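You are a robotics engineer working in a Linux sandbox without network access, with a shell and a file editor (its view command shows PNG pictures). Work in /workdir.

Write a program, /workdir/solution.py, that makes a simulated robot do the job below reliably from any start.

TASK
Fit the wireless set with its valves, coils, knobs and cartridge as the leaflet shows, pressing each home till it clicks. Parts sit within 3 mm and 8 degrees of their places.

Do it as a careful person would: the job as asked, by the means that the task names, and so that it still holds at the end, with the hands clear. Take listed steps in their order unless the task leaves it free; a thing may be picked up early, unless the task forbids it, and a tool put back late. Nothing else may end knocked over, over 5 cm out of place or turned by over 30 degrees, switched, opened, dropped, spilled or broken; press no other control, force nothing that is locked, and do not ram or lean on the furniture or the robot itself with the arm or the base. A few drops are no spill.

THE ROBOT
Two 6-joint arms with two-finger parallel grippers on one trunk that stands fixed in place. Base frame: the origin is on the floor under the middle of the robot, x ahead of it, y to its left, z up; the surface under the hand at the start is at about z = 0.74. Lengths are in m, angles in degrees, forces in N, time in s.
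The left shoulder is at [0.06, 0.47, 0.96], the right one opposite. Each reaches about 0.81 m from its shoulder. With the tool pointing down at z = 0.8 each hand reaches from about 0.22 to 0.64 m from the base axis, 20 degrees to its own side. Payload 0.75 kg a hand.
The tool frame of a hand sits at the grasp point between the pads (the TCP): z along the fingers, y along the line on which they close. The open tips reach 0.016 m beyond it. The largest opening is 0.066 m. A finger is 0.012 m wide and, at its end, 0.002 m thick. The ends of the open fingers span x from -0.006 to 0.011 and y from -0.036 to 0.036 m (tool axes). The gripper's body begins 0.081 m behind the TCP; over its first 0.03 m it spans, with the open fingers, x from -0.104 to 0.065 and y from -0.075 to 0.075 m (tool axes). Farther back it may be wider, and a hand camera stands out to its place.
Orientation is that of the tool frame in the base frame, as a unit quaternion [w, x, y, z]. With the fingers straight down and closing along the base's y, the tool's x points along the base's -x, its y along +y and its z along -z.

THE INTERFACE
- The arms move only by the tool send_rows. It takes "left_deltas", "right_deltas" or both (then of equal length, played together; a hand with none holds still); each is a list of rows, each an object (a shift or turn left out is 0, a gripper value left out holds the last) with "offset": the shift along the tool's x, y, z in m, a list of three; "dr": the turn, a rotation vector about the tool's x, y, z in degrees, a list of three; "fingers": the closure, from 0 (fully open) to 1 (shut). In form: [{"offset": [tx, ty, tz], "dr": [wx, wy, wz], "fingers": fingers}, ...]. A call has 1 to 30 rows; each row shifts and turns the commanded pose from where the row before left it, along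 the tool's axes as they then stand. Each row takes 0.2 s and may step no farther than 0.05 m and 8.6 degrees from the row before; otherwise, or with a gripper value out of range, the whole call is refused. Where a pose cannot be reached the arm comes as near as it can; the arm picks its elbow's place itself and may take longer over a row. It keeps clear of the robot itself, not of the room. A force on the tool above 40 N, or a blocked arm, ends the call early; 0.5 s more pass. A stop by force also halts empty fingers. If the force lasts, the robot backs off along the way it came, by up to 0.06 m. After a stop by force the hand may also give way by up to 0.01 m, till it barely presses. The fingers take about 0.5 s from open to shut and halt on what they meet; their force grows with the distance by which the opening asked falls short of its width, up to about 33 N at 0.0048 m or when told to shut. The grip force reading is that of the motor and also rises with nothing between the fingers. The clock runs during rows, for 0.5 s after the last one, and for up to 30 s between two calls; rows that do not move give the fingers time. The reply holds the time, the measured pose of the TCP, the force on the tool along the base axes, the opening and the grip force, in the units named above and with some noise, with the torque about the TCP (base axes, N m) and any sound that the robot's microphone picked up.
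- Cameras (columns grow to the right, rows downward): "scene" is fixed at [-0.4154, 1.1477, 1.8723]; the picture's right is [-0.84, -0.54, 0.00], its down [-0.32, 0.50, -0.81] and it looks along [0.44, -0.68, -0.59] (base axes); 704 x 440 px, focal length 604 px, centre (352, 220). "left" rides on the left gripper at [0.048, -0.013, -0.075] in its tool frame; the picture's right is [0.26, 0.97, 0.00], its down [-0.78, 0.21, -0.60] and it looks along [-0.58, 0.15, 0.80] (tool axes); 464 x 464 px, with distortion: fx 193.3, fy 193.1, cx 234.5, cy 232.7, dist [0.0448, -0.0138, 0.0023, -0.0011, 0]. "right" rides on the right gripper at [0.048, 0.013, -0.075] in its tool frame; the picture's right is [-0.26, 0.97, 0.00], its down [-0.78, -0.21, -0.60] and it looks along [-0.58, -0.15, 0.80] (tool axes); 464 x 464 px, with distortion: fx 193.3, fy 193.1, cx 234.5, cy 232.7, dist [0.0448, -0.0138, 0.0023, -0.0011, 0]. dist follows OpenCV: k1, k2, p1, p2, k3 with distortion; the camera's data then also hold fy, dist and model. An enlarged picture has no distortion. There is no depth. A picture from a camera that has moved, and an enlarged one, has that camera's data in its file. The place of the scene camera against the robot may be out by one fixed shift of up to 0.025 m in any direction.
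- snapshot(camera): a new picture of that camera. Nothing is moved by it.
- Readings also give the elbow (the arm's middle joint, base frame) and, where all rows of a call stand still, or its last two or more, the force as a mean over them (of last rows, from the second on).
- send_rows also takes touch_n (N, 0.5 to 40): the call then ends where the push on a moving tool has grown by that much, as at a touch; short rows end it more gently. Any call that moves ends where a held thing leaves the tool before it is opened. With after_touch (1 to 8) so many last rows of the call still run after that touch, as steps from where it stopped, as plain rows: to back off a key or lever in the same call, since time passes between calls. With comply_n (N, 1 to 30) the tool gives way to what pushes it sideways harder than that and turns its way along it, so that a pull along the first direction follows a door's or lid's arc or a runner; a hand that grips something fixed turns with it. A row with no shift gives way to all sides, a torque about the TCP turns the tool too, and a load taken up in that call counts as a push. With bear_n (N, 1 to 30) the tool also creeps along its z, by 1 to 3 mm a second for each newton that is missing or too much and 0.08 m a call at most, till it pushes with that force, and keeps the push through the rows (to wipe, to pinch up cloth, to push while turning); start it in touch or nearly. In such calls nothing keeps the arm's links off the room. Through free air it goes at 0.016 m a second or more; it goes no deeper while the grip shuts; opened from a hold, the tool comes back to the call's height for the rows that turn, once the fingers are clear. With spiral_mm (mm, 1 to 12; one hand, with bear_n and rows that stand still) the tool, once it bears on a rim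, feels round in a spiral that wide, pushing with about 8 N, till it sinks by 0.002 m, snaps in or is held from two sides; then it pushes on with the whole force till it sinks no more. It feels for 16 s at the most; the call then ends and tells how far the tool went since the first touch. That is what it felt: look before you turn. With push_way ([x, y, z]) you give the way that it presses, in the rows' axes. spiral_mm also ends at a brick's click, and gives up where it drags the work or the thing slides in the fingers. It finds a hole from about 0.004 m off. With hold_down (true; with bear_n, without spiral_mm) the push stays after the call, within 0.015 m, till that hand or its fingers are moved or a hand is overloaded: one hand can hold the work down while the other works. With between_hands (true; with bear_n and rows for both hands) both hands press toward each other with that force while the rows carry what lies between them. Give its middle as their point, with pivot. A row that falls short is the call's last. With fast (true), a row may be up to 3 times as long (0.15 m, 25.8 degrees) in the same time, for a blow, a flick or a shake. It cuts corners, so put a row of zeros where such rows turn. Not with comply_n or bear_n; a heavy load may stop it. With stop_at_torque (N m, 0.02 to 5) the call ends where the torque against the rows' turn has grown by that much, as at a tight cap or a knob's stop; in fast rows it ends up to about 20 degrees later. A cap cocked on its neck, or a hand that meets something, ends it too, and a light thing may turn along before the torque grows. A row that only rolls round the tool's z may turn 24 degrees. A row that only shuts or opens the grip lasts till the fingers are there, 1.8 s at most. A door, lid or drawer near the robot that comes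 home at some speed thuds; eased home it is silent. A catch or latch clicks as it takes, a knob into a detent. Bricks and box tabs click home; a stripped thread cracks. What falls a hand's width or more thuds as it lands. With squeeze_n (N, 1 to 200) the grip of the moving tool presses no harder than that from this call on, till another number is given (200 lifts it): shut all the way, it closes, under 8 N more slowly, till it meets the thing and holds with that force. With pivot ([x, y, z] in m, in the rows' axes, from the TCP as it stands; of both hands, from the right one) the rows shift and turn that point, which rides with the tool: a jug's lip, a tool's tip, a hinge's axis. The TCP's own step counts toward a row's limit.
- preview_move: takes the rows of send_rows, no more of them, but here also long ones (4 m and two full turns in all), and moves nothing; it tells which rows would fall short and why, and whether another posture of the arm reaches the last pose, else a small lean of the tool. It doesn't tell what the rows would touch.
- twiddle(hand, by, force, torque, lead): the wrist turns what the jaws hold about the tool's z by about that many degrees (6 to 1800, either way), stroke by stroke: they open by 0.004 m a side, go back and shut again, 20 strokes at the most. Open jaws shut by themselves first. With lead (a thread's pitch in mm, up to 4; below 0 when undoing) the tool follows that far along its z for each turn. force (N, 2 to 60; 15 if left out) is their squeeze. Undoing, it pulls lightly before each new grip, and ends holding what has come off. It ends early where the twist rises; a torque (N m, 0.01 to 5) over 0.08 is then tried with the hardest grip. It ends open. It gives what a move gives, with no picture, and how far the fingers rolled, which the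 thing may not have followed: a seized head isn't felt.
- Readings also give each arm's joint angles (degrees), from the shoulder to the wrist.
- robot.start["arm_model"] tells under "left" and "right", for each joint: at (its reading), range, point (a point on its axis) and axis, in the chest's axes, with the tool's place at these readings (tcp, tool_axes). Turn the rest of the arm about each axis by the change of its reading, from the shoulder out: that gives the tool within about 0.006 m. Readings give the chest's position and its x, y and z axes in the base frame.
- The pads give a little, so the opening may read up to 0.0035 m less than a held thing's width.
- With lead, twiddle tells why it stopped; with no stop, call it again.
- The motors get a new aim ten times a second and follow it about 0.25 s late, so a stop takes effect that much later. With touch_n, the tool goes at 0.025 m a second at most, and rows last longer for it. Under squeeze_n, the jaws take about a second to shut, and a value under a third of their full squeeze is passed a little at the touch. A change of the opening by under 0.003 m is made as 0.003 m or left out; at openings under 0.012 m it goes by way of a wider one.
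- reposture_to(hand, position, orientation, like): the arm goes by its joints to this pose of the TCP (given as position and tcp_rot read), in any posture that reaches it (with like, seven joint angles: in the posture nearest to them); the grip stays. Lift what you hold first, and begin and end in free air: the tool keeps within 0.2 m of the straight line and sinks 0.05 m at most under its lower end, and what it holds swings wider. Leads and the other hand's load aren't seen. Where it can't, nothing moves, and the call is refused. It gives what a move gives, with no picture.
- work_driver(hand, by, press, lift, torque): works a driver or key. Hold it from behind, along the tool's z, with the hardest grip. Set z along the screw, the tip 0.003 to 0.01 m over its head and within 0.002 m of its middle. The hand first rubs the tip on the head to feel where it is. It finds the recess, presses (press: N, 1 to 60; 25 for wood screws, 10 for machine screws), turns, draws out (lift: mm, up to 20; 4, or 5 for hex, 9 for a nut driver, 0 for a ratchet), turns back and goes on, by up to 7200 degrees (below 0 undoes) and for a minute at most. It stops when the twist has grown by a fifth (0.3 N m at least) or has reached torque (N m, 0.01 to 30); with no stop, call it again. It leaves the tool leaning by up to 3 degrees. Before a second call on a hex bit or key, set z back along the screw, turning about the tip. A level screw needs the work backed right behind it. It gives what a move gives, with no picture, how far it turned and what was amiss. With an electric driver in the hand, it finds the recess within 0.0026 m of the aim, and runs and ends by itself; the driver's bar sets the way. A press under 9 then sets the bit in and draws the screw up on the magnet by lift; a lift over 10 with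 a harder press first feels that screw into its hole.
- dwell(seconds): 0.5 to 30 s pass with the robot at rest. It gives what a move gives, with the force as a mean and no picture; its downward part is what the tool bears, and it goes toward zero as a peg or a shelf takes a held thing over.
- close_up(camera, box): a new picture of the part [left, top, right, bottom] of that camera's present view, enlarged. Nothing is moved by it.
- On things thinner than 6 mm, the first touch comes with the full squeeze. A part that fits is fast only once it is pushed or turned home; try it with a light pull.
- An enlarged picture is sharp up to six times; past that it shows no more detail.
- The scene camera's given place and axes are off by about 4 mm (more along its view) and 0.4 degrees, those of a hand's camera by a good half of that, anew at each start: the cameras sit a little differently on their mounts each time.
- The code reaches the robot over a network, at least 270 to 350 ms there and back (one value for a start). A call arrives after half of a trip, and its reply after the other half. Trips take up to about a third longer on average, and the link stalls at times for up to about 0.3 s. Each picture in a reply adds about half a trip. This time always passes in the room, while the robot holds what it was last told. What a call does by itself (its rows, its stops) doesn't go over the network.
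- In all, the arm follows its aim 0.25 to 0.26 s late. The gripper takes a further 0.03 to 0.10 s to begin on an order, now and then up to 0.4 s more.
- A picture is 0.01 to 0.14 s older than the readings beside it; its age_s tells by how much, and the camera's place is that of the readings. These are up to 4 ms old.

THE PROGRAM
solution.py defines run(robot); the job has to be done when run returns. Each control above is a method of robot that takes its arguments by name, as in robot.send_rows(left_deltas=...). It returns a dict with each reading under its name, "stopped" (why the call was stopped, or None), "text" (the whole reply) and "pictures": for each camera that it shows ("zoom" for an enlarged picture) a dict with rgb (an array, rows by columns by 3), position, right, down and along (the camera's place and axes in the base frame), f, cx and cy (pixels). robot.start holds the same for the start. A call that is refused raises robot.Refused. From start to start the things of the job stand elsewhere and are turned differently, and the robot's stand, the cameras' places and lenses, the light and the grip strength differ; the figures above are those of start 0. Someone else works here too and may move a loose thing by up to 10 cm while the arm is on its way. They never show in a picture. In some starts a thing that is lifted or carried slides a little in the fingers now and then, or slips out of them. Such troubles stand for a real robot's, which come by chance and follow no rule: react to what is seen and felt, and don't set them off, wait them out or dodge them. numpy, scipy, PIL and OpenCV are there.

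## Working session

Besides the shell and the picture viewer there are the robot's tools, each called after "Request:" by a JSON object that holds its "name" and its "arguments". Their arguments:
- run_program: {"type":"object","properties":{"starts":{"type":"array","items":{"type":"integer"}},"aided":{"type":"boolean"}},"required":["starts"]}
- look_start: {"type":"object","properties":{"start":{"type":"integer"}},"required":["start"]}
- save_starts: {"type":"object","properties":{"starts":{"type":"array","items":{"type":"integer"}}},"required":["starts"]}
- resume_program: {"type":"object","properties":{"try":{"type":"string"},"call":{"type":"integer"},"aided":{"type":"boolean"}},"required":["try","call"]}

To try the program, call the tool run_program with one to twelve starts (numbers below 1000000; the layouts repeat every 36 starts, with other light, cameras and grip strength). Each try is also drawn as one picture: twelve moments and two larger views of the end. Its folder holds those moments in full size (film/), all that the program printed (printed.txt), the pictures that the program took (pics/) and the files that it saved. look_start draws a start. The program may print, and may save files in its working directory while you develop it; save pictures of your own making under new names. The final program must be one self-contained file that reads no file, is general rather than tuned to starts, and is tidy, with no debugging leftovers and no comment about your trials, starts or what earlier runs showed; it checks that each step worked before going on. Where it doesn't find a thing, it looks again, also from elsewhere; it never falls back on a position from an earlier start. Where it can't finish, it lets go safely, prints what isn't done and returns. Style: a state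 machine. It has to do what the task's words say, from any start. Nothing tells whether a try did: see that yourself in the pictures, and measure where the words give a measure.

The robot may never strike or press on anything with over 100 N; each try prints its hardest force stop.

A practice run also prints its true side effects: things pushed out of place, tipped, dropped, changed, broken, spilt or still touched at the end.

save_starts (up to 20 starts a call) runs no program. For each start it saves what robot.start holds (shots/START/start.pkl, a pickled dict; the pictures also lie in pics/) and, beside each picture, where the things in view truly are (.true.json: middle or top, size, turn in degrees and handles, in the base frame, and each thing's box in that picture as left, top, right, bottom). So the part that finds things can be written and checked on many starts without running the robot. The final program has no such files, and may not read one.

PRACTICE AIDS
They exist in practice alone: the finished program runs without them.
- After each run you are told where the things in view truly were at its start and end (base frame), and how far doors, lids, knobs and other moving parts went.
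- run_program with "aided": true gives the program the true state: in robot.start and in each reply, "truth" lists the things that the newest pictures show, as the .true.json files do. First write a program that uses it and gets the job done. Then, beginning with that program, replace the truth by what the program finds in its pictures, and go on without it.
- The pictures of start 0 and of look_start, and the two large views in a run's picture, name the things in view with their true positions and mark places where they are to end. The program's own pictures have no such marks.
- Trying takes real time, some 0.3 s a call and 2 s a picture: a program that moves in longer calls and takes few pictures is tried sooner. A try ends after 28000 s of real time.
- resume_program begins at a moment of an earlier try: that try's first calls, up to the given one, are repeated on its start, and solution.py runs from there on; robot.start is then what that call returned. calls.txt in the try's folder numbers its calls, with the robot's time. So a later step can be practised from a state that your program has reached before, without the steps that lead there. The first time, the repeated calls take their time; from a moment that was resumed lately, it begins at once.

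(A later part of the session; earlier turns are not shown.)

```bash
cd /workdir && cat src/d_arm.py
```

```text
# ---------------------------------------------------------------- one arm

class Trouble(Exception):
    """A step did not work; the state machine looks again and retries."""


OPEN = 66 * MM
ROW_TIME = 0.2
FAST, SLOW, CREEP = 0.16, 0.06, 0.015
SAG = np.array([0, -0.6, -0.7, 0, -0.3, 0]) * DEG
FRICTION = np.array([0.22, 0.58, 0.37, 0.11, 0.08, 0.2]) * DEG
STIFFNESS = np.array([55, 265, 227, 70, 90, 10.4])
HARD_LOW = np.array([-170, -100, 15, -174, 6, -174]) * DEG
HARD_HIGH = np.array([170, 69.5, 175, 174, 125, 174]) * DEG


class Arm:
    """Moves by joint angles. q are true angles: the readings plus the errors that calibration has found."""

    def __init__(self, robot, side):
        sign = 1 if side == "right" else -1
        self.robot, self.side = robot, side
        self.shoulder = np.array([0.06, -0.47 * sign, 0.96])
        self.signs = np.array([sign, 1, 1, sign, 1, sign])
        self.nominal_mount = pose(rot(2, (90 + 14.85 * sign) * DEG) @ rot(0, -36.65 * DEG),
                                  np.array([47.7, 12.7 * sign, -75]) * MM)
        self.errors = np.zeros(12)
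        self.clicked, self.pops, self.mishaps = False, [], []
        self.note(robot.start)
        self.aim = self.read + SAG
        self.trail, self.halted = self.aim[None], False

    def note(self, reply):
        """Take the readings over; the position refines the rounded joint angles."""
        q = np.delete(reply[self.side + "_joint angles"], 2) * DEG * self.signs
        J = self.jacobian(q)[:3]
        miss = reply[self.side + "_position"] - forward(self.shoulder, q)[:3, 3]
        self.read = q + J.T @ np.linalg.solve(J @ J.T + 0.01 * np.eye(3), miss)
        self.width, self.time = reply[self.side + "_width"], reply["time"]
        self.force = np.array(reply.get(self.side + "_mean force", reply[self.side + "_wrist_force"]))

    def jacobian(self, q, point=None):
        T, elbow, wrist, axes = links(self.shoulder, q)
        pivots = np.array([self.shoulder, self.shoulder, elbow, wrist, wrist, wrist])
        return np.c_[np.cross(axes, (T[:3, 3] if point is None else point) - pivots), axes].T

    @property
    def q(self):
        return self.read + self.errors[:6]

    @property
    def tool(self):
        return forward(self.shoulder, self.q)

    @property
    def mount(self):
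        return self.nominal_mount @ from_step(self.errors[6:])

    def camera(self, read, errors):
        return forward(self.shoulder, read + errors[:6]) @ self.nominal_mount @ from_step(errors[6:])

    def call(self, control, **arguments):
        try:
            reply = control(**arguments)
        except self.robot.Refused as refusal:
            raise Trouble(f"a call was refused: {refusal}") from None
        for line in reply["text"].splitlines():
            for sound in re.findall("snap|click|pop", line) if line.startswith("heard") else ():
                self.clicked = sound != "pop"
                self.pops += [self.tool[:3, 3]] * (sound == "pop")
        return reply

    def send(self, rows, **options):
        reply = self.call(self.robot.send_rows, **{self.side + "_deltas": rows}, **options)
        self.note(reply)
        reason = reply["stopped"] or "out of reach" in reply["text"] and "out of reach"
        if reason:
            self.aim, self.halted = self.read.copy(), "left the tool" not in reason
            raise Trouble(f"the {self.side} arm was stopped: {reason}")

    def rows_between(self, first, second):
        """The steps of the tool between joint aims, and how many rows each of them needs."""
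        steps = to_step(inverse(forward(self.shoulder, first)) @ forward(self.shoulder, second))
        return steps, 1 + np.maximum(norm(steps[..., :3]) / 0.045, norm(steps[..., 3:]) / (7.5 * DEG)).astype(int)

    def play(self, aims):
        """One row for each set of joint aims, or more where one would be too long."""
        aims = np.vstack([self.aim, np.clip(aims, HARD_LOW, HARD_HIGH)])
        counts = self.rows_between(aims[:-1], aims[1:])[1]
        aims = np.concatenate([np.linspace(a, b, count + 1)[1:] for a, b, count in zip(aims, aims[1:], counts)])
        for batch in np.split(aims, range(30, len(aims), 30)):
            steps = self.rows_between(np.vstack([self.aim, batch[:-1]]), batch)[0]
            self.trail = np.vstack([self.trail[-200:], batch])
            self.send([{"offset": step[:3].tolist(), "dr": (step[3:] / DEG).tolist()} for step in steps])
            self.aim = batch[-1]

    def retreat(self):
        """After a stop, go back the way that the arm came, in one bold step."""
        steps, counts = self.rows_between(self.read, self.trail)
        back = np.argmin(norm(steps * np.repeat([1, 0.3], 3)))
        while back > 0 and counts[back - 1] == 1:
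            back -= 1
        self.halted, aim, self.trail = False, self.trail[back], self.trail[:back + 1]
        self.play([aim, aim])

    def glide(self, path, speed=FAST):
        """Follow a path of joint angles from here, leading each joint by its sag and friction."""
        corners = np.vstack([self.q, path])
        fine = np.concatenate([np.linspace(a, b, 20, endpoint=False) for a, b in zip(corners, corners[1:])]
                              + [corners[-1:]])
        poses = forward(self.shoulder, fine)
        steps = to_step(inverse(poses[:-1]) @ poses[1:])
        turn = np.maximum(norm(steps[:, 3:]), np.abs(np.diff(fine, axis=0)).max(1))
        rows = np.r_[0, np.cumsum(np.maximum(norm(steps[:, :3]), turn * 0.28) / (speed * ROW_TIME) + 1e-9)]
        count = int(np.ceil(rows[-1]))
        marks = np.r_[0, 0.4, np.arange(1, count), count - 0.4, count] * rows[-1] / count
        points = np.stack([np.interp(marks, rows, angles) for angles in fine.T], 1)
        way = np.diff(points, axis=0)
        way = np.clip(way / np.maximum(0.1 * np.abs(way).max(1, keepdims=True), 1e-9), -1, 1)
        aims = points[1:] - self.errors[:6] + SAG + FRICTION * way
        self.play(np.vstack([aims, aims[-1]]))
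        self.learn(way[-1] * (np.abs(way[-1]) == 1) * (np.abs(corners[-1] - corners[-2]) > 2 * FRICTION))

    def learn(self, way):
        """Correct the record of the aim: a joint that has just turned this way trails it by its sag and friction."""
        trail = self.aim - self.read - SAG
        error = trail - np.where(way != 0, way * FRICTION, np.clip(trail, -FRICTION, FRICTION))
        self.aim = self.aim - error / max(1, norm(self.jacobian(self.aim)[:3] @ error) / (12 * MM))

    def steer(self, point, goal, free=True):
        """Shift a point of the hand (tool frame) to the goal.

        The commanded turn stays as it is, since the motors follow pure shifts best; friction is allowed for.
        """
        start, here = self.read.copy(), apply(self.tool, point)
        J, spread = self.jacobian(self.q, here)[:3], np.linalg.inv(self.jacobian(self.aim))[:, :3]
        by = np.zeros(3)
        for _ in range(150):
            pull = self.aim + spread @ by - SAG - start
            turn = pull - np.clip(pull, -FRICTION, FRICTION)
            by += 0.5 * (goal - here - J @ turn)
        rows = int(np.ceil(norm(goal - here) / (SLOW * ROW_TIME)))
        aims = solve(self.shoulder, moved(forward(self.shoulder, self.aim), np.outer(np.arange(1, rows + 1) / rows, by)))
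        if not np.isfinite(aims).all() or norm(by) > norm(goal - here) + 0.03:
            raise Trouble(f"the {self.side} arm cannot reach there")
        self.play(np.vstack([aims, aims[-1]]))
        if free:
            self.learn(np.sign(turn) * ((self.read - start) * np.sign(turn) > 0.06 * DEG))
        return apply(self.tool, point) - goal

    def slant(self):
        """A sideways part for a descent, such that all big joints keep turning and their friction is known."""
        sides = 0.35 * rot(2, np.arange(0, 360, 10) * DEG)[:, 0]
        rates = (UP + sides) @ np.linalg.inv(self.jacobian(self.q))[:3, :3].T
        return sides[np.argmax(np.min(np.abs(rates) * (1, 1, 0.7), 1))]

    def turns_for(self, point, step):
        """The joint turns that shift a point of the hand and turn the hand by this small step (base axes)."""
        weights = np.repeat([1, 0.2], 3)
        J = self.jacobian(self.q, apply(self.tool, point)) * weights[:, None]
        return np.linalg.solve(J.T @ J + 0.01 ** 2 * np.eye(6), J.T @ (step * weights))

    def give(self, q, point, force):
        """How far the joints' aims have to lead for a point of the hand to push down with this force."""
        return self.jacobian(q, apply(forward(self.shoulder, q), point))[:3].T @ (-force * UP) / STIFFNESS

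    def press(self, point, force, keep=None):
        """Push straight down at a point of the hand, which keeps the turn and plumb line that it has in the pose keep.

        Each joint's aim leads by its share of the force; only the shoulder is driven past its friction.
        """
        keep, give = self.tool if keep is None else keep, self.give(self.q, point, force)
        astray = np.r_[(apply(keep, point) - apply(self.tool, point)) * (1, 1, 0), to_step(keep @ inverse(self.tool))[3:]]
        aim = (self.read + self.turns_for(point, astray) + SAG + give
               + np.clip(give, -FRICTION, FRICTION) * (np.arange(6) == 1))
        self.play(np.vstack([np.linspace(self.aim, aim, 4)[1:], aim, aim]))

    def draw(self, point, path, force):
        """Follow these tool poses while a point of the hand presses down."""
        self.glide([q + self.give(q, point, force) for q in self.joints_for(path)], 2 * CREEP)

    def bear_down(self, point, most, way, aside=0):
        """Press ever harder, leaning that far aside, till something clicks or the point has sunk that far."""
        start, keep = apply(self.tool, point), moved(self.tool, aside)
        for force in range(7, most + 1, 3):
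            if self.clicked or apply(self.tool, point)[2] < start[2] - way:
                break
            self.press(point, force, keep)
            say('      press', force, (apply(self.tool, point) - start) / MM, self.force, mm(inverse(keep) @ self.tool)[3:])
        self.press(point, 1, keep)

    def ease_off(self, height):
        """Stop pressing and go straight up."""
        self.press(np.zeros(3), 0)
        self.steer(np.zeros(3), self.tool[:3, 3] + height * UP)

    def rise(self, height):
        """Go up, or as much up as the joints allow."""
        self.glide([self.q + self.turns_for(np.zeros(3), np.r_[height * UP, 0, 0, 0])], SLOW)

    def joints_for(self, T):
        q = solve(self.shoulder, T)
        if not np.all(np.abs(np.clip(q - self.errors[:6], HARD_LOW, HARD_HIGH) - q + self.errors[:6]) < 1.5 * DEG):
            raise Trouble(f"the {self.side} arm cannot reach there")
        return q

    def straight(self, T, speed=SLOW):
        self.glide(self.joints_for(between(self.tool, T, np.linspace(0, 1, 7)[1:])), speed)

    def grip(self, width, **options):
        self.send([{"fingers": float(np.clip(1 - width / OPEN, 0, 1))}], **options)

    def look(self, at=None, size=0.0):
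        """The camera's whole view, or an enlarged one of that size round a point."""
        camera, frame = self.camera(self.read, self.errors), np.array([0, 0, 464, 464])
        if at is not None:
            spot = apply(inverse(camera), at)
            half = np.clip(193 * size / 2 / max(spot[2], 0.03), 39, 232)
            middle = np.clip(232 + 193 * spot[:2] / max(spot[2], 0.03), half, 464 - half)
            frame = np.r_[middle - half, middle + half].round()
        view = View(self.call(self.robot.close_up, camera=self.side, box=[int(n) for n in frame])["pictures"]["zoom"])
        view.T, view.arm, view.read, view.width = camera, self, self.read.copy(), self.width
        return view


class Calibration:
    """The arms' joint and camera errors and the set's place, from all sightings of the set."""

    ARM_DOUBT = np.r_[np.array([1.5, 1.5, 1.5, 3, 2, 3]) * DEG, [2 * MM] * 3, [0.25 * DEG] * 3]
    MODEL_DOUBT = np.r_[[0.8 * MM] * 3, [0.2 * DEG] * 3]

    def __init__(self, arms):
        self.arms, self.sightings, self.places = arms, [], []

    @staticmethod
    def standing(place):
        return pose(rot(2, place[..., 2]), place * (1, 1, 0) + TABLE_Z * UP)

    @property
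    def T(self):
        return self.standing(self.places[-1])

    def add(self, view, fit, set_moved=False):
        if set_moved or not self.places:
            self.places.append(np.r_[fit.T[:2, 3], heading(fit.T[:3, 0])])
        camera = inverse(fit.T) @ view.T
        R, p = camera[:3, :3], camera[:3, 3]
        carry = np.block([[R, np.cross(p, R.T).T], [np.zeros((3, 3)), R]]) * self.MODEL_DOUBT
        whiten = np.linalg.inv(np.linalg.cholesky(np.linalg.inv(fit.stiffness) + carry @ carry.T))
        self.sightings.append((self.arms.index(view.arm), len(self.places) - 1, view.read, inverse(camera), whiten))
        which, place, read, seen, whiten = (np.array(column) for column in zip(*self.sightings))

        def residuals(x):
            errors = x[:24].reshape(2, 12)
            cameras = np.stack([arm.camera(read, e) for arm, e in zip(self.arms, errors)])[which, np.arange(len(read))]
            miss = to_step(inverse(self.standing(x[24:].reshape(-1, 3)[place])) @ cameras @ seen)
            miss = (whiten @ miss[..., None])[..., 0]
            miss /= (1 + (norm(miss)[:, None] / 5) ** 2) ** 0.3
            return np.r_[miss.ravel(), (errors / self.ARM_DOUBT).ravel()]

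        x = least_squares(residuals, np.concatenate([arm.errors for arm in self.arms] + self.places),
                          x_scale=0.01, max_nfev=30).x
        self.arms[0].errors, self.arms[1].errors, self.places = x[:12], x[12:24], list(x[24:].reshape(-1, 3))
```

```bash
cd /workdir && cat src/e_scene.py
```

```text
# ---------------------------------------------------------------- what is where

class Thing:
    """Its pose is kept against what it was seen from or is fixed to, so that it gains from later calibration."""

    def __init__(self, kind):
        self.kind, self.range, self.merit, self.seat = kind, np.inf, 0.0, None

    def fix(self, base, T):
        self.base, self.local = base, inverse(base()) @ T

    def sighted(self, view, fit):
        sight = fit.T[:3, 3] - view.T[:3, 3]
        onto_table = sight * (TABLE_Z - fit.T[2, 3]) / sight[2] * (self.kind in BLOCKS)
        self.fix(lambda: view.arm.camera(view.read, view.arm.errors), moved(fit.T, onto_table))
        self.range, self.merit = norm(self.middle - view.T[:3, 3]), merit(fit)

    @property
    def T(self):
        return self.base() @ self.local

    @property
    def middle(self):
        return apply(self.T, self.kind.middle)

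    def yields_to(self, other):
        """Whether this is a poorer reading of the same spot."""
        inside = np.abs(apply(inverse(other.T), self.middle) - other.kind.middle) < np.ptp(other.kind.shape.corners, axis=0) / 2
        rivals = self.kind is other.kind or self.kind in BLOCKS and other.kind in BLOCKS
        return rivals and not self.seat and self.merit < other.merit and inside[:2 if self.kind in BLOCKS else 3].all()


class Seat:
    """A place in the set for one part."""

    def __init__(self, kind, local):
        self.kind, self.local, self.thing = kind, local, None
        self.home, self.pushes = False, 0


class Scene:
    """The set, the table's bounds (near, far, right, left) and the things found so far."""

    def __init__(self, arms):
        self.calibration, self.things = Calibration(arms), []
        self.seats = [Seat(kind, local) for kind in PARTS for local in kind.seats]
        self.bounds, self.bound_ranges = np.array([0.17, 0.83, -0.7, 0.5]), np.full(4, np.inf)
        self.doubted = False

    def place_of(self, seat):
        return self.calibration.T @ seat.local

    def next_seats(self):
        """The unfinished seats of the leaflet's first unfinished step."""
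        steps = ([seat for seat in self.seats if seat.kind in step and not seat.home] for step in STEPS)
        return next((seats for seats in steps if seats), [])

    def put(self, thing, seat, offset):
        """Note that a part stands in this seat."""
        thing.base, thing.local = lambda: self.calibration.T, seat.local @ offset
        thing.seat, seat.thing = seat, thing

    def vacate(self, seat):
        """Note that the part in this seat counts as loose again."""
        seat.thing.seat, seat.thing, seat.pushes = None, None, 0

    def lacks(self, kind):
        return sum(thing.kind is kind for thing in self.things) < kind.count

    def loose(self, kind):
        return [thing for thing in self.things if thing.kind is kind and thing.seat is None]

    def bodies(self, without=None):
        """The kinds and poses of all that is known, but for one thing or a list of them."""
        return ([(RADIO, self.calibration.T)] if self.calibration.places else []) + [
            (thing.kind, thing.T) for thing in self.things if thing not in np.ravel(without)]

    def room(self, without=None, filled=()):
        return Room(self.bodies(without) + [(seat.kind, self.place_of(seat)) for seat in filled], self.bounds)

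    def others(self, view, without=None, radio=None):
        """The shapes that may hide something in this view or lie behind it; radio is where the view shows the set."""
        amend = np.eye(4) if radio is None else radio @ inverse(self.calibration.T)
        return [(gripper_shape(view.width), view.T @ inverse(view.arm.mount))] + [
            (kind.shape, amend @ T) for kind, T in self.bodies(without) if kind is not without]

    def hidden(self, view, kinds):
        """The pixels taken up by the hand, the seated parts and all things of these kinds."""
        return view.covered(self.others(view)[:1] + [(kind.envelope, T) for kind, T in self.bodies() if kind in kinds]
                            + [(thing.kind.envelope, thing.T) for thing in self.things if thing.seat])

    def fit_set(self, views, guess, doubt):
        """The set's pose in views taken from one place, from a guess that is good to doubt (mm)."""
        others = self.others(views[0], RADIO)
        seen = Edges(views[0], RADIO.shape, guess, others).points
        frame = guess @ pose(p=seen.mean(0) if len(seen) else RADIO.middle)
        return match(views, RADIO, guess, doubt * np.array([1, 1, 0.7, 0.2, 0.2, 0.25]), others, frame)

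    def calibrate(self, views, fit):
        arm, T = views[0].arm, fit.T
        jump = norm(apply(T, RADIO.middle) - apply(self.calibration.T, RADIO.middle)) if self.calibration.places else 0
        fit = Fit(views, RADIO.shape, T, [0.03] * 3 + [0.1] * 3, self.others(views[0], RADIO), 1.5 * MM)
        self.calibration.add(views[0], fit, set_moved=arm.errors.any() and jump > 30 * MM)
        for view in views:
            view.T = arm.camera(view.read, arm.errors)

    def sight_set(self, view):
        """Find the set in a whole view and calibrate on it; tells whether it showed."""
        hidden, fits = self.hidden(view, ()), []
        if self.calibration.places:
            if colour_score(view, RADIO, self.calibration.T, hidden)[1].mean() < 0.15:
                return False
            fits.append(self.fit_set([view], self.calibration.T, 10 if view.arm.errors.any() else 22))
        if not fits or fits[0].support < 0.7:
            guesses = [fit.T for fit in fits] + candidates(view, RADIO, hidden, (0.2, 0.7, -0.4, 0.3))
            fits += [self.fit_set([view], guess, 12) for guess in guesses]
        fit, views = max(fits, key=merit, default=None), [view]
        if fit and fit.support > 0.5 and fit.count > 70:
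            views.append(view.arm.look(apply(fit.T, fit.edges[0].points.mean(0)), 0.3))
            fit = self.fit_set(views, fit.T, 4)
            if fit.support > 0.65:
                self.calibrate(views, fit)
                return True
        return False

    def sight_round(self, arm, point, size, last=None):
        """A whole and an enlarged view of a place on the set, and the set's pose in them.

        last is the pose as it was just seen from nearby; it stands where little of the set shows.
        """
        views = [arm.look(), arm.look(point, size)]
        if last is not None:
            spread, frame = np.repeat([1.5 * MM, 0.6 * DEG], 3), pose(p=point)
            fit = Fit(views, RADIO.shape, last, spread, self.others(views[0], RADIO, last), 2.5 * MM, frame)
            say('   set tracked', views[0].n, mm(inverse(frame) @ fit.T @ inverse(last) @ frame), '%.2f %d' % (fit.support, fit.count))
            if fit.support > 0.6:
                return views, fit.T
        fit = self.fit_set(views, self.calibration.T, 7)
        if fit.support < 0.6:
            fit = max(fit, self.fit_set(views, self.calibration.T, 14), key=merit)
        say('   set', views[0].n, mm(inverse(self.calibration.T) @ fit.T), '%.2f %d' % (fit.support, fit.count))
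        if fit.count > 30 and fit.support > np.interp(fit.count, (30, 50, 120), (0.8, 0.6, 0.45)):
            return views, fit.T
        if last is None and len(Edges(views[0], RADIO.shape, self.calibration.T, self.others(views[0], RADIO)).points) > 100:
            self.doubted = True
            raise Trouble("the set is not where it was")
        return views, self.calibration.T if last is None else last

    def sight_edges(self, view):
        """Update those bounds of the table that this view shows from nearer than before."""
        lines = np.arange(0.05, 1.05, 5 * MM), np.arange(-0.85, 0.65, 5 * MM)
        grid, eye = box(*lines, (TABLE_Z,)).reshape(len(lines[0]), -1, 3), view.T[:3, 3]
        wood = view.read_off(np.where(self.hidden(view, KINDS), np.nan, view.likeness("wood pine brown")), grid)
        wood[norm(grid - eye) > 0.65] = np.nan
        for k, (axis, outward, least) in enumerate(((0, -1, -0.33), (0, 1, 0.78), (1, -1, 0.55), (1, 1, 0.4))):
            low, high = self.bounds[2:] if axis == 0 else self.bounds[:2]
            strip = np.compress((lines[1 - axis] > low + 0.04) & (lines[1 - axis] < high - 0.04), wood, 1 - axis)
            seen = np.isfinite(strip).sum(1 - axis)
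            share = np.where(seen > 15, np.nansum(strip, 1 - axis) / np.maximum(seen, 1), np.nan)
            step = np.nan_to_num(np.convolve(share, np.repeat([-1, 1], 4) * outward / 4, "same"))
            step *= (lines[axis] * outward > least) & (np.roll(share, -3 * outward) < 0.15)
            edge = lines[axis][step.argmax()] - 2.5 * MM
            distance = np.hypot(edge - eye[axis], eye[2] - TABLE_Z)
            if step.max() > 0.5 and distance < self.bound_ranges[k]:
                self.bounds[k], self.bound_ranges[k] = edge, distance

    def measure(self, arm, kind, guess, thing=None):
        """An enlarged view of a thing that lies about here, and its best fit."""
        view, tilt = arm.look(apply(guess, kind.middle), 1.5 * kind.size + 0.02), 8 if kind is VALVE else 2
        return view, match([view], kind, guess, (9, 9, 5, tilt, tilt, 10), self.others(view, thing))

    def confirm(self, arm, thing):
        """Measure a part anew; tells whether it is still there."""
        view, fit = self.measure(arm, thing.kind, thing.T, thing)
        if merit(fit) < 0.6:
            fit = max(fit, match([view], thing.kind, thing.T, (9, 9, 10, 20, 20, 10), self.others(view, thing)), key=merit)
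            say('  loosely %.2f' % merit(fit))
        if merit(fit) > 0.48:
            thing.sighted(view, fit)
        return merit(fit) > 0.48

    def observe(self, arm, wanted=()):
        """Look from where the arm is: refit what is in sight, add what is new and forget what is gone."""
        view = arm.look()
        self.sight_set(view)
        if not arm.errors.any():
            return
        for rank, kind in enumerate(KINDS[1:], 1):
            hidden, confirmed = self.hidden(view, KINDS[:min(rank, 2)]), set()
            for guess in candidates(view, kind, hidden, self.bounds):
                middle = apply(guess, kind.middle)
                distance = norm(middle - view.T[:3, 3])
                thing = next((t for t in self.loose(kind) if norm(t.middle - middle) < 0.35 * kind.size), None)
                confirmed.add(thing)
                if distance < (0.8 * thing.range if thing else 0.55) or thing and thing.merit < 0.7 and distance < 0.4:
                    zoom, fit = self.measure(arm, kind, guess, thing)
                    if merit(fit) > (0.8 * thing.merit if thing else 0.45):
                        thing = thing or Thing(kind)
                        thing.sighted(zoom, fit)
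                        confirmed.add(thing)
                        self.things += [thing] * (thing not in self.things)
            for thing in set(self.loose(kind)) - confirmed:
                names, points = kind.probes[0]
                own = view.read_off(np.where(hidden, np.nan, view.likeness(names)), apply(thing.T, points))
                if np.nan_to_num(own, nan=1).mean() < 0.2 and norm(thing.middle - view.T[:3, 3]) < 0.3:
                    self.things.remove(thing)
        for kind in wanted:
            self.find_strays(view, kind)
        self.things = [thing for thing in self.things if not any(thing.yields_to(other) for other in self.things)]
        self.sight_edges(view)

    def find_strays(self, view, kind):
        """Look for a missing part that lies askew or on top of something."""
        room, eye = self.room(), view.T[:3, 3]
        known, points = self.others(view), []
        for ray in odd_spots(view, kind, known, self.hidden(view, [LEAFLET])):
            line = eye + np.arange(0.08, 0.5, 2 * MM)[:, None] * ray
            gaps = np.minimum(room.gaps(line), line[:, 2] - TABLE_Z)
            near = (gaps < kind.tell_height) & (np.minimum.accumulate(gaps) > 0)
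            points += [point for point in line[1:][near[1:] & ~near[:-1]] if self.on_table(point[None], 0) and ray[2] < -0.3]
        for point in points[:5]:
            if self.lacks(kind):
                zoom = view.arm.look(point, 1.2 * kind.size + 2 * norm(kind.tell - kind.middle) + 0.02)
                fit = match_any_way(zoom, kind, unit(point - eye), point[2] - kind.tell_height, self.others(zoom))
                say('  stray', zoom.n, kind.name, point / MM, fit and apply(fit.T, kind.middle) / MM, fit and 'tilt %.0f merit %.2f' % (np.arccos(fit.T[2, 2]) / DEG, merit(fit)))
                fit and overlay('stray', zoom, [(kind.shape, fit.T, self.others(zoom))])
                if fit and merit(fit) > 0.52:
                    self.things.append(Thing(kind))
                    self.things[-1].sighted(zoom, fit)

    def on_table(self, points, margin):
        return np.all((points[:, :2] > self.bounds[::2] + margin) & (points[:, :2] < self.bounds[1::2] - margin))

    def free_spots(self, room, kind):
        """Resting poses for a part, well clear of everything."""
        x0, x1, y0, y1 = self.bounds + np.array([1, -1, 1, -1]) * (kind.size / 2 + 15 * MM)
        points = box(np.arange(x0, min(x1, 0.62), 0.02), np.arange(y0, y1, 0.02), (TABLE_Z + 0.01,))
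        gaps, spots = room.gaps(points) - kind.size / 2, []
        while len(points) and gaps.max() > 12 * MM and len(spots) < 50:
            spots.append(points[np.argmax(np.minimum(gaps, 0.05) - 0.1 * np.abs(points[:, 1]))] * (1, 1, 0))
            apart = norm(points[:, :2] - spots[-1][:2]) > 0.03 + 0.1 * abs(spots[-1][1])
            points, gaps = points[apart], gaps[apart]
        rests = kind.resting(combined(all_round(12 if len(kind.headings) > 1 else 6), kind.lying))
        return moved(rests, np.reshape(spots, (-1, 1, 3))).reshape(-1, 4, 4)
```

```bash
cd /workdir && cat src/f_plan.py
```

```text
# ---------------------------------------------------------------- planning

FINGER_BALLS = [(a * x, b * y, z, r, b) for a in (-1, 1) for b in (-1, 1) for x, y, z, r in
                [(4, 1, 14, 2), (5, 2, 9, 3), (6, 3, 3, 4), (8, 6, -10, 6), (13, 8, -25, 8), (18, 13, -45, 12), (18, 15, -65, 14)]]
BODY_BALLS = ([(x, y, -93, 13, 0) for x in (-10, 10) for y in (-64, -35, 0, 35, 64)]
              + [(x, y, z, 14, 0) for x, z in ((-64, -122), (-92, -118), (-98, -130), (-72, -138)) for y in (-13, 13)]
              + [(54, y, -83, 16, 0) for y in (-10, 10)] + [(-6, 0, -125, 32, 0), (0, 0, -160, 38, 0), (0, 0, -200, 38, 0)])
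HAND_BALLS = np.array(FINGER_BALLS + BODY_BALLS, float) * (MM, MM, MM, MM, 0.5)
STAND = [slab((-800, 185), (-1000, 1000), (500, 847))] + [drum(90, (500, 1020), (60, y)) for y in (-470, 470)]
FINGERTIPS = np.array([0, 0, 16 * MM])
HOVER = 55 * MM
TRANSFER_COST, DRAG_COST = 2.0, 2.5


class Room:
    """The things and walls that the arm has to keep clear of."""

    def __init__(self, bodies, bounds):
        self.bounds = bounds
        self.solids = [(inverse(T @ where), half, radius) for kind, T in bodies for where, half, radius in kind.bulk]
        self.solids += [(inverse(where), half, radius) for where, half, radius in STAND]

    def gaps(self, points):
        """Distances from points to the nearest thing or wall, up to 0.1 m."""
        flat = points.reshape(-1, 3)
        gap = np.minimum(np.minimum(self.bounds[1] - flat[:, 0], flat[:, 1] - self.bounds[2]), 0.1)
        for back, half, radius in self.solids:
            over = np.abs(apply(back, flat)) - half
            near = np.flatnonzero(np.maximum(np.maximum(over[:, 0], over[:, 1]), over[:, 2]) < 0.1 + radius)
            over = over[near]
            side = norm(np.maximum(over[:, :2], 0)) + np.minimum(over[:, :2].max(1), 0) - radius
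            over = np.stack([side, over[:, 2]], 1)
            gap[near] = np.minimum(gap[near], norm(np.maximum(over, 0)) + np.minimum(over.max(1), 0))
        return gap.reshape(points.shape[:-1])

    def clearance(self, arm, q, width, load=np.zeros((0, 4))):
        """The least gap round the arm at each set of joint angles; the fingertips may come near what is below."""
        T, elbow, wrist, _ = links(arm.shoulder, q)
        balls = np.vstack([HAND_BALLS[:, :4], load])
        points = np.concatenate([apply(T, balls[:, :3]), np.linspace(wrist, elbow, 5, axis=1)[:, 1:]], 1)
        points[:, :len(HAND_BALLS)] += HAND_BALLS[:, 4:] * (T[:, :3, 1] * np.reshape(width, (-1, 1)))[:, None]
        radii = np.r_[balls[:, 3], 0.035, 0.035, 0.04, 0.05]
        points[..., 2] += 5 * MM * (radii < 5 * MM)
        return (np.minimum(self.gaps(points), points[..., 2] - TABLE_Z + 1 * MM) - radii).min(1)

    def cost(self, arm, grips, width, way, lengths):
        """What speaks against reaching each of these tool poses along its way; infinite where it cannot be done."""
        q = solve(arm.shoulder, moved(grips[..., None, :, :], way[..., None, :] * np.array(lengths)[:, None]))
        margin = joint_margin(q - arm.errors[:6]).min(-1)
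        usable = ((margin > 0) & (grips[..., 2, 2] < -0.15)
                  & (np.nan_to_num(np.abs(np.diff(q, axis=-2))).max((-1, -2)) < 40 * DEG))
        width = np.repeat(np.broadcast_to(np.minimum(width, OPEN), usable.shape)[usable], len(lengths))
        gap = self.clearance(arm, q[usable].reshape(-1, 6), width).reshape(-1, len(lengths)).min(1)
        cost = np.full(usable.shape, np.inf)
        cost[usable] = (np.where(gap > -6 * MM, np.clip(1 - gap / (9 * MM), 0, None) ** 2 * 4, np.inf)
                        + np.clip(1 - margin[usable] / (15 * DEG), 0, None) ** 2)
        for T in arm.mishaps:
            cost += (norm(grips[..., :3, 3] - T[:3, 3]) < 0.08) & (likeness_of_turns(grips, T) > np.cos(18 * DEG))
        return cost

    def route(self, arm, goal, width, load=np.zeros((0, 4))):
        """Joint angles by which the arm gets to the goal, lifted on the way as far as is needed."""
        lifts = np.array([(0, a, b, 0, 0, 0) for a, b in ((0, 0), (-8, 5), (-16, 10), (-28, 20), (-45, 35))]) * DEG
        paths = np.array([(arm.q, arm.q + a, goal + b, goal) for a in lifts for b in lifts])
        paths[:, 1:3, 1:3] = np.clip(paths[:, 1:3, 1:3], (-55 * DEG, 0), (np.pi, Q_HIGH[2]))
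        q = np.concatenate([np.linspace(paths[:, k], paths[:, k + 1], count, axis=1)
                            for k, count in enumerate((5, 24, 5))], 1)
        gap = self.clearance(arm, q.reshape(-1, 6), width, load).reshape(q.shape[:2])
        steps = np.abs(np.diff(q, axis=1)).max(-1)
        risk = np.sum(np.clip(1 - gap[:, 1:] / (45 * MM), 0, None) ** 3 * (steps + 0.01), 1)
        return paths[np.argmin(100 * risk + steps.sum(1))][1:]


def way_up(grips):
    """The way that leads up from a grip without either finger crossing what is between them."""
    return unit(UP - grips[..., 2, 1:2] * grips[..., :3, 1])


def pick_costs(room, arm, kind, T):
    """For each grip, the cost of taking a part at this pose so, and the opening to come with."""
    grips, widths = T @ kind.grips, kind.widths
    way = way_up(grips)
    roomy, tight = (room.cost(arm, grips, widths + 2 * slack, way, (0, 12 * MM, 30 * MM, HOVER)) for slack in (9 * MM, 4 * MM))
    cost = np.minimum(roomy, tight + 1) + 3 * grips[..., 2, 1] ** 2
    for side in (-1, 1):
        tips = apply(kind.grips, FINGERTIPS) + side * (widths[:, None] / 2 + 4 * MM) * kind.grips[..., :3, 1]
        above = tips + HOVER * way @ T[:3, :3]
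        cost[kind.shape.first_hit(above.reshape(-1, 3), tips.reshape(-1, 3))[0].reshape(cost.shape) < 1] = np.inf
    return cost, np.minimum(widths + 2 * np.where(roomy <= tight + 1, 9 * MM, 4 * MM), OPEN)


def spot_costs(room, arm, grips, width):
    """The cost of taking or leaving a part with these tool poses."""
    return room.cost(arm, grips, width + 20 * MM, way_up(grips), (0, HOVER)) + 3 * grips[..., 2, 1] ** 2


def steepening(ways, angles):
    """Turns that tip these directions towards straight down, by these angles at most."""
    angles = np.clip(angles, 0, np.arccos(np.clip(-ways[..., 2], -1, 1)))
    vectors = unit(np.cross(ways, -UP)) * angles[..., None]
    return Rotation.from_rotvec(vectors.reshape(-1, 3)).as_matrix().reshape(angles.shape + (3, 3))


def touching(R, point):
    """Tool poses with these turns and the fingertips at this point."""
    return pose(R, point - R @ FINGERTIPS)


def drag_path(arm, T, way):
    """Tool poses that draw the fingertips along this way; the tool stands up as it comes nearer."""
    tips = apply(T, FINGERTIPS)[..., None, :] + np.linspace(0, way, 5)
    reach = norm((tips - arm.shoulder)[..., :2])
    return touching(steepening(T[..., None, :3, 2], (reach[..., :1] - reach) * 130 * DEG) @ T[..., None, :3, :3], tips)


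def releases(room, arm, kind, spots, grip, width):
    """Tool poses that leave a part on these spots, aslant where the tool would lean too far, and their costs."""
    way = (spots @ grip)[:, :3, 2]
    slant = np.clip(np.arccos(np.clip(-way[:, 2], -1, 1)) - 55 * DEG, 0, None)
    goals = moved(kind.resting(steepening(way, slant) @ spots[:, :3, :3]), apply(spots, kind.middle) * (1, 1, 0)) @ grip
    tight = np.clip(1 - room.gaps(apply(spots, kind.balls[:, :3])).min(1) / 0.05, 0, None)
    return goals, spot_costs(room, arm, goals, width) + (slant / (30 * DEG)) ** 2 + 3 * tight ** 2


def seat_costs(room, arm, grips, width, place):
    """The cost of pressing with these tool poses: the shoulder needs room to push, and the camera has to see the place."""
    cost = room.cost(arm, grips, width + 12 * MM, UP, (0, 20 * MM, HOVER))
    usable = np.isfinite(cost)
    shoulder = solve(arm.shoulder, grips[usable])[:, 1] - arm.errors[1]
    eyes = (grips[usable] @ arm.mount)[:, None, None, :3, 3] + box((0,), (0,), (0.015, 0.05))[:, None]
    lines = np.linspace(eyes, place[:3, 3] + box((-0.012, 0.012), (-0.012, 0.012), (0.005,)), 12)[1:-1]
    cost[usable] += np.clip((shoulder - 59 * DEG) / (4 * DEG), 0, None) ** 2 + 4 * (room.gaps(lines) < 0).any(0).mean((1, 2))
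    return cost


class Move:
    """One part to be taken by one arm, either to its seat or to a spot from which it can be taken better."""

    def __init__(self, cost, thing, arm, index, opening, seat, spot=None):
        self.cost, self.thing, self.arm, self.opening, self.seat, self.spot = cost, thing, arm, opening, seat, spot
        self.grip, self.width = thing.kind.grips[index], thing.kind.widths[index[1]]
        self.tries, self.setbacks, self.rethought = 0, 0, 0
        self.bias, self.drift = np.zeros(3), np.zeros(3)
        self.radio, self.entered = None, False


class Drag:
    """A part to be drawn along the table by the fingertips, from the tool pose goal and by the shift way."""

    def __init__(self, cost, thing, arm, goal, way):
        self.cost, self.thing, self.arm, self.way = cost, thing, arm, way
        self.touch = moved(goal, -thing.middle)


class Planner:
    """Chooses the next move of a step so that all its parts can still be fitted."""

    def __init__(self, scene, arms, things, seats):
        self.scene, self.arms, self.things, self.seats = scene, arms, things, seats
        self.picks, self.seatings = {thing: self.picking(thing, scene.room(without=thing)) for thing in things}, {}
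        self.late_picks = {thing: self.picking(thing, scene.room(without=things, filled=seats))
                           for thing in things if len(things) > 1}

    def picking(self, thing, room):
        """For each arm, the costs and openings of all grips."""
        return np.array([pick_costs(room, arm, thing.kind, thing.T) for arm in self.arms])

    def seating(self, seat, filled=frozenset()):
        """For each arm and grip, the cost at this seat once the filled ones are taken."""
        if (seat, filled) not in self.seatings:
            room, kind, place = self.scene.room(without=self.things, filled=filled), seat.kind, self.scene.place_of(seat)
            costs, fit = np.full((len(self.arms), 1, len(kind.costs)), np.inf), np.isfinite(kind.costs)
            costs[:, 0, fit] = [seat_costs(room, arm, place @ kind.grips[:, fit], kind.widths[fit], place).min(0) for arm in self.arms]
            self.seatings[seat, filled] = costs + kind.costs
        return self.seatings[seat, filled]

    def sequence(self, things, filled=frozenset()):
        """The least cost of fitting these things, and the first thing and seat of that order."""
        options = [(0.0 if not things or len(filled) == len(self.seats) else 1e4, None, None)]
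        for thing in things:
            for seat in self.seats:
                if seat.kind is thing.kind and seat not in filled:
                    pick = (self.late_picks if filled else self.picks)[thing][:, 0]
                    cost = (self.seating(seat, filled) + np.minimum(pick, pick.min() + TRANSFER_COST)).min()
                    rest = self.sequence([t for t in things if t is not thing], filled | {seat})[0]
                    options.append((min(cost, 30) * (1 - 0.02 * len(things)) + rest, thing, seat))
        return min(options, key=lambda option: option[0])

    def next_move(self, begun=None):
        """The best move; grips like that of a move already begun are preferred."""
        _, thing, seat = self.sequence(self.things)
        pick, opening = self.picks[thing][:, 0], self.picks[thing][:, 1]
        if begun:
            turn = likeness_of_turns(thing.T @ thing.kind.grips, begun.arm.tool)
            change = np.array([np.minimum(1 - turn, 0.1) * 8 if arm is begun.arm else np.ones_like(turn) for arm in self.arms])
            pick += change * (1 + 3 * begun.rethought)
        total = pick + self.seating(seat)
        best = np.unravel_index(total.argmin(), total.shape)
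        moves = [Move(total[best], thing, self.arms[best[0]], best[1:], opening[best], seat)]
        if total[best] > pick.min() + self.seating(seat).min() + TRANSFER_COST:
            moves += self.transfers(thing, seat)
        if pick.min() > DRAG_COST and not begun:
            moves += self.drags(thing, TRANSFER_COST + self.seating(seat).min())
        move = min(moves, key=lambda move: move.cost)
        if not np.isfinite(move.cost):
            raise Trouble(f"no way to fit the {thing.kind.name}")
        move.rethought = begun.rethought + 1 if begun else 0
        return move

    def transfers(self, thing, seat):
        """Moves that lay the thing down where a grip that suits the seat can take it."""
        kind, room = thing.kind, self.scene.room(without=thing)
        spots = self.scene.free_spots(room, kind)
        seating, onward = self.seating(seat)[:, 0], np.full(len(spots), np.inf)
        for arm, costs in zip(self.arms, seating):
            for g in np.argsort(costs)[:5]:
                grips = spots[:, None] @ kind.grips[:, g]
                top = grips[np.arange(len(spots)), np.argmin(grips[..., 2, 2] + np.abs(grips[..., 2, 1]), 1)]
                askew = pose(turns(2, (-8, 8))[:, None] @ top[:, :3, :3], top[:, :3, 3])
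                onward = np.minimum(onward, costs[g] + spot_costs(room, arm, askew, kind.widths[g]).max(0))
        pick, opening = self.picks[thing][:, 0], self.picks[thing][:, 1]
        spots, onward, moves = spots[onward < 20], onward[onward < 20], []
        for a, arm in enumerate(self.arms):
            for g in np.argsort(pick[a].min(0))[:12]:
                best = a, pick[a, :, g].argmin(), g
                if np.isfinite(pick[best]) and len(spots):
                    grip = kind.grips[best[1:]]
                    turned = spots @ kind.symmetry[np.argmin((spots[0] @ kind.symmetry @ grip)[:, 2, 2].round(2))]
                    total = (onward + releases(room, arm, kind, turned, grip, kind.widths[g])[1]
                             + 0.5 * norm(spots[:, :3, 3] - thing.T[:3, 3]))
                    moves.append(Move(TRANSFER_COST + pick[best] + total.min(), thing, arm, best[1:], opening[best], seat,
                                      turned[total.argmin()]))
        return moves

    @staticmethod
    def touches(room, arm, point):
        """The best tool poses with the fingertips at this point, or short of it if need be, and by how much."""
        nudges = combined(*(turns(axis, (-6, -2, 2, 6)) for axis in range(3)))
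        for short in np.array([0, 4, 8, 12, 16]) * MM:
            R, tip = combined(pointing((0, 15, 27, 35, 42, 47, 52)), all_round(24)), point + short * unit(arm.shoulder - point)
            coarse = R[np.argsort(room.cost(arm, touching(R, tip), 0, UP, (0, 20 * MM, HOVER)))[:30]]
            R = np.vstack([coarse, combined(coarse, nudges)])
            costs = room.cost(arm, touching(R, tip), 0, UP, (0, 20 * MM, HOVER))
            if costs.min() < 3 + short / (2 * MM):
                break
        return touching(np.vstack([coarse, R[np.argsort(costs)[:20]]]), tip), short

    def drags(self, thing, onward):
        """Moves that draw the thing to where the fingers can get round it; what rolls is taken from behind, with twice the stroke."""
        room, kind, outline, moves = self.scene.room(without=thing), thing.kind, apply(thing.T, thing.kind.shape.corners[::5]), []
        point, height, _, rolls = kind.handle
        tip, axis = apply(thing.T, point) + height * UP, unit(thing.T[:3, kind.axis] * (1, 1, 0))
        if outline[:, 2].max() > tip[2] + 12 * MM:
            return []
        starts = [self.touches(room, arm, tip) for arm in self.arms]
        for way in (all_round(18)[:, None, 0] * np.array([0.024 if rolls else 0.035, 0.07, 0.11, 0.17])[:, None]).reshape(-1, 3):
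            gaps = room.gaps(outline + np.linspace(0, way, 9)[:, None]).min(1)
            if gaps.min() < min(gaps[0], 6 * MM) - 1 * MM or gaps[-1] < 8 * MM or not self.scene.on_table(outline + way, 0.02):
                continue
            after = min(pick_costs(room, arm, kind, moved(thing.T, way))[0].min() for arm in self.arms)
            rolling = (way - axis * (axis @ way)) * rolls
            behind = -0.72 * height * rolling / norm(way)
            behind[2] = np.sqrt(height ** 2 - behind @ behind) - height
            for arm, (goals, short) in zip(self.arms, starts):
                goals = moved(goals, behind)
                costs = room.cost(arm, drag_path(arm, goals, way + rolling), 0, UP, (0, 20 * MM)).max(1)
                effort = DRAG_COST + (short / (5 * MM)) ** 2 + 8 * norm(way) + 40 * norm(way - 0.6 * rolling) * rolls
                moves.append(Drag(effort + costs.min() + after + onward, thing, arm, goals[costs.argmin()], way + rolling))
        return moves


def cheapest(arms, goals, costs_for):
    """The arm and the one of these tool poses that cost least."""
    costs = np.array([costs_for(arm) for arm in arms])
    which, index = np.unravel_index(costs.argmin(), costs.shape)
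    return (arms[which], goals[index]) if np.isfinite(costs.min()) else (None, None)


def pointing(leans):
    """Turns of the tool that lean by these angles, all round."""
    return combined(turns(2, range(0, 360, 15)), [leaning(lean) for lean in leans])


def lookout(scene, arms, point, variant):
    """An arm and tool pose from which the camera sees a point; the variants look from different sides."""
    R, room = pointing((0, 15, 30, 45)), scene.room()
    goals = np.concatenate([pose(R, point - distance * R[:, :, 2]) for distance in (0.15, 0.2, 0.26)])
    wish = unit(rot(2, 2.1 * variant)[0] * 0.5 * (variant > 0) - UP)
    return cheapest(arms, goals, lambda arm: room.cost(arm, goals, OPEN, UP, (-0.07, 0, 0.02)) + norm(goals[:, :3, 2] - wish)
                    + norm(goals[:, :3, 3] - point) + 0.1 * np.nan_to_num(norm(solve(arm.shoulder, goals) - PARKED)))


def push_pose(scene, arms, seat):
    """An arm and tool pose whose fingertips rest on top of the part in this seat."""
    R, place, kind = pointing((0, 10, 20, 30, 40, 50, 60)), scene.place_of(seat), seat.kind
    goals, room = place @ touching(R, kind.top), scene.room(without=seat.thing)
    askew = 1 + R[:, 2, 2] + (2 * R[:, 0, 1] ** 2 if kind is CARTRIDGE else 0)
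    arm, goal = cheapest(arms, goals, lambda arm: seat_costs(room, arm, goals, 0, place) + 3 * askew)
    if not arm:
        raise Trouble(f"no way to push the {kind.name}")
    return arm, goal


def lay_pose(scene, arm, thing, move):
    """The tool pose at which to let go of the held part."""
    room = scene.room(without=thing)
    spots = scene.free_spots(room, thing.kind) if move.spot is None else move.spot[None]
    spots = (spots[:, None] @ thing.kind.symmetry).reshape(-1, 4, 4)
    goals, costs = releases(room, arm, thing.kind, spots, inverse(thing.local), move.width)
    if not np.isfinite(costs).any():
        move.spot = None
        raise Trouble(f"no place to put the {thing.kind.name}")
    return goals[np.argmin(costs + norm(goals[:, :3, 3] - thing.middle))]
```

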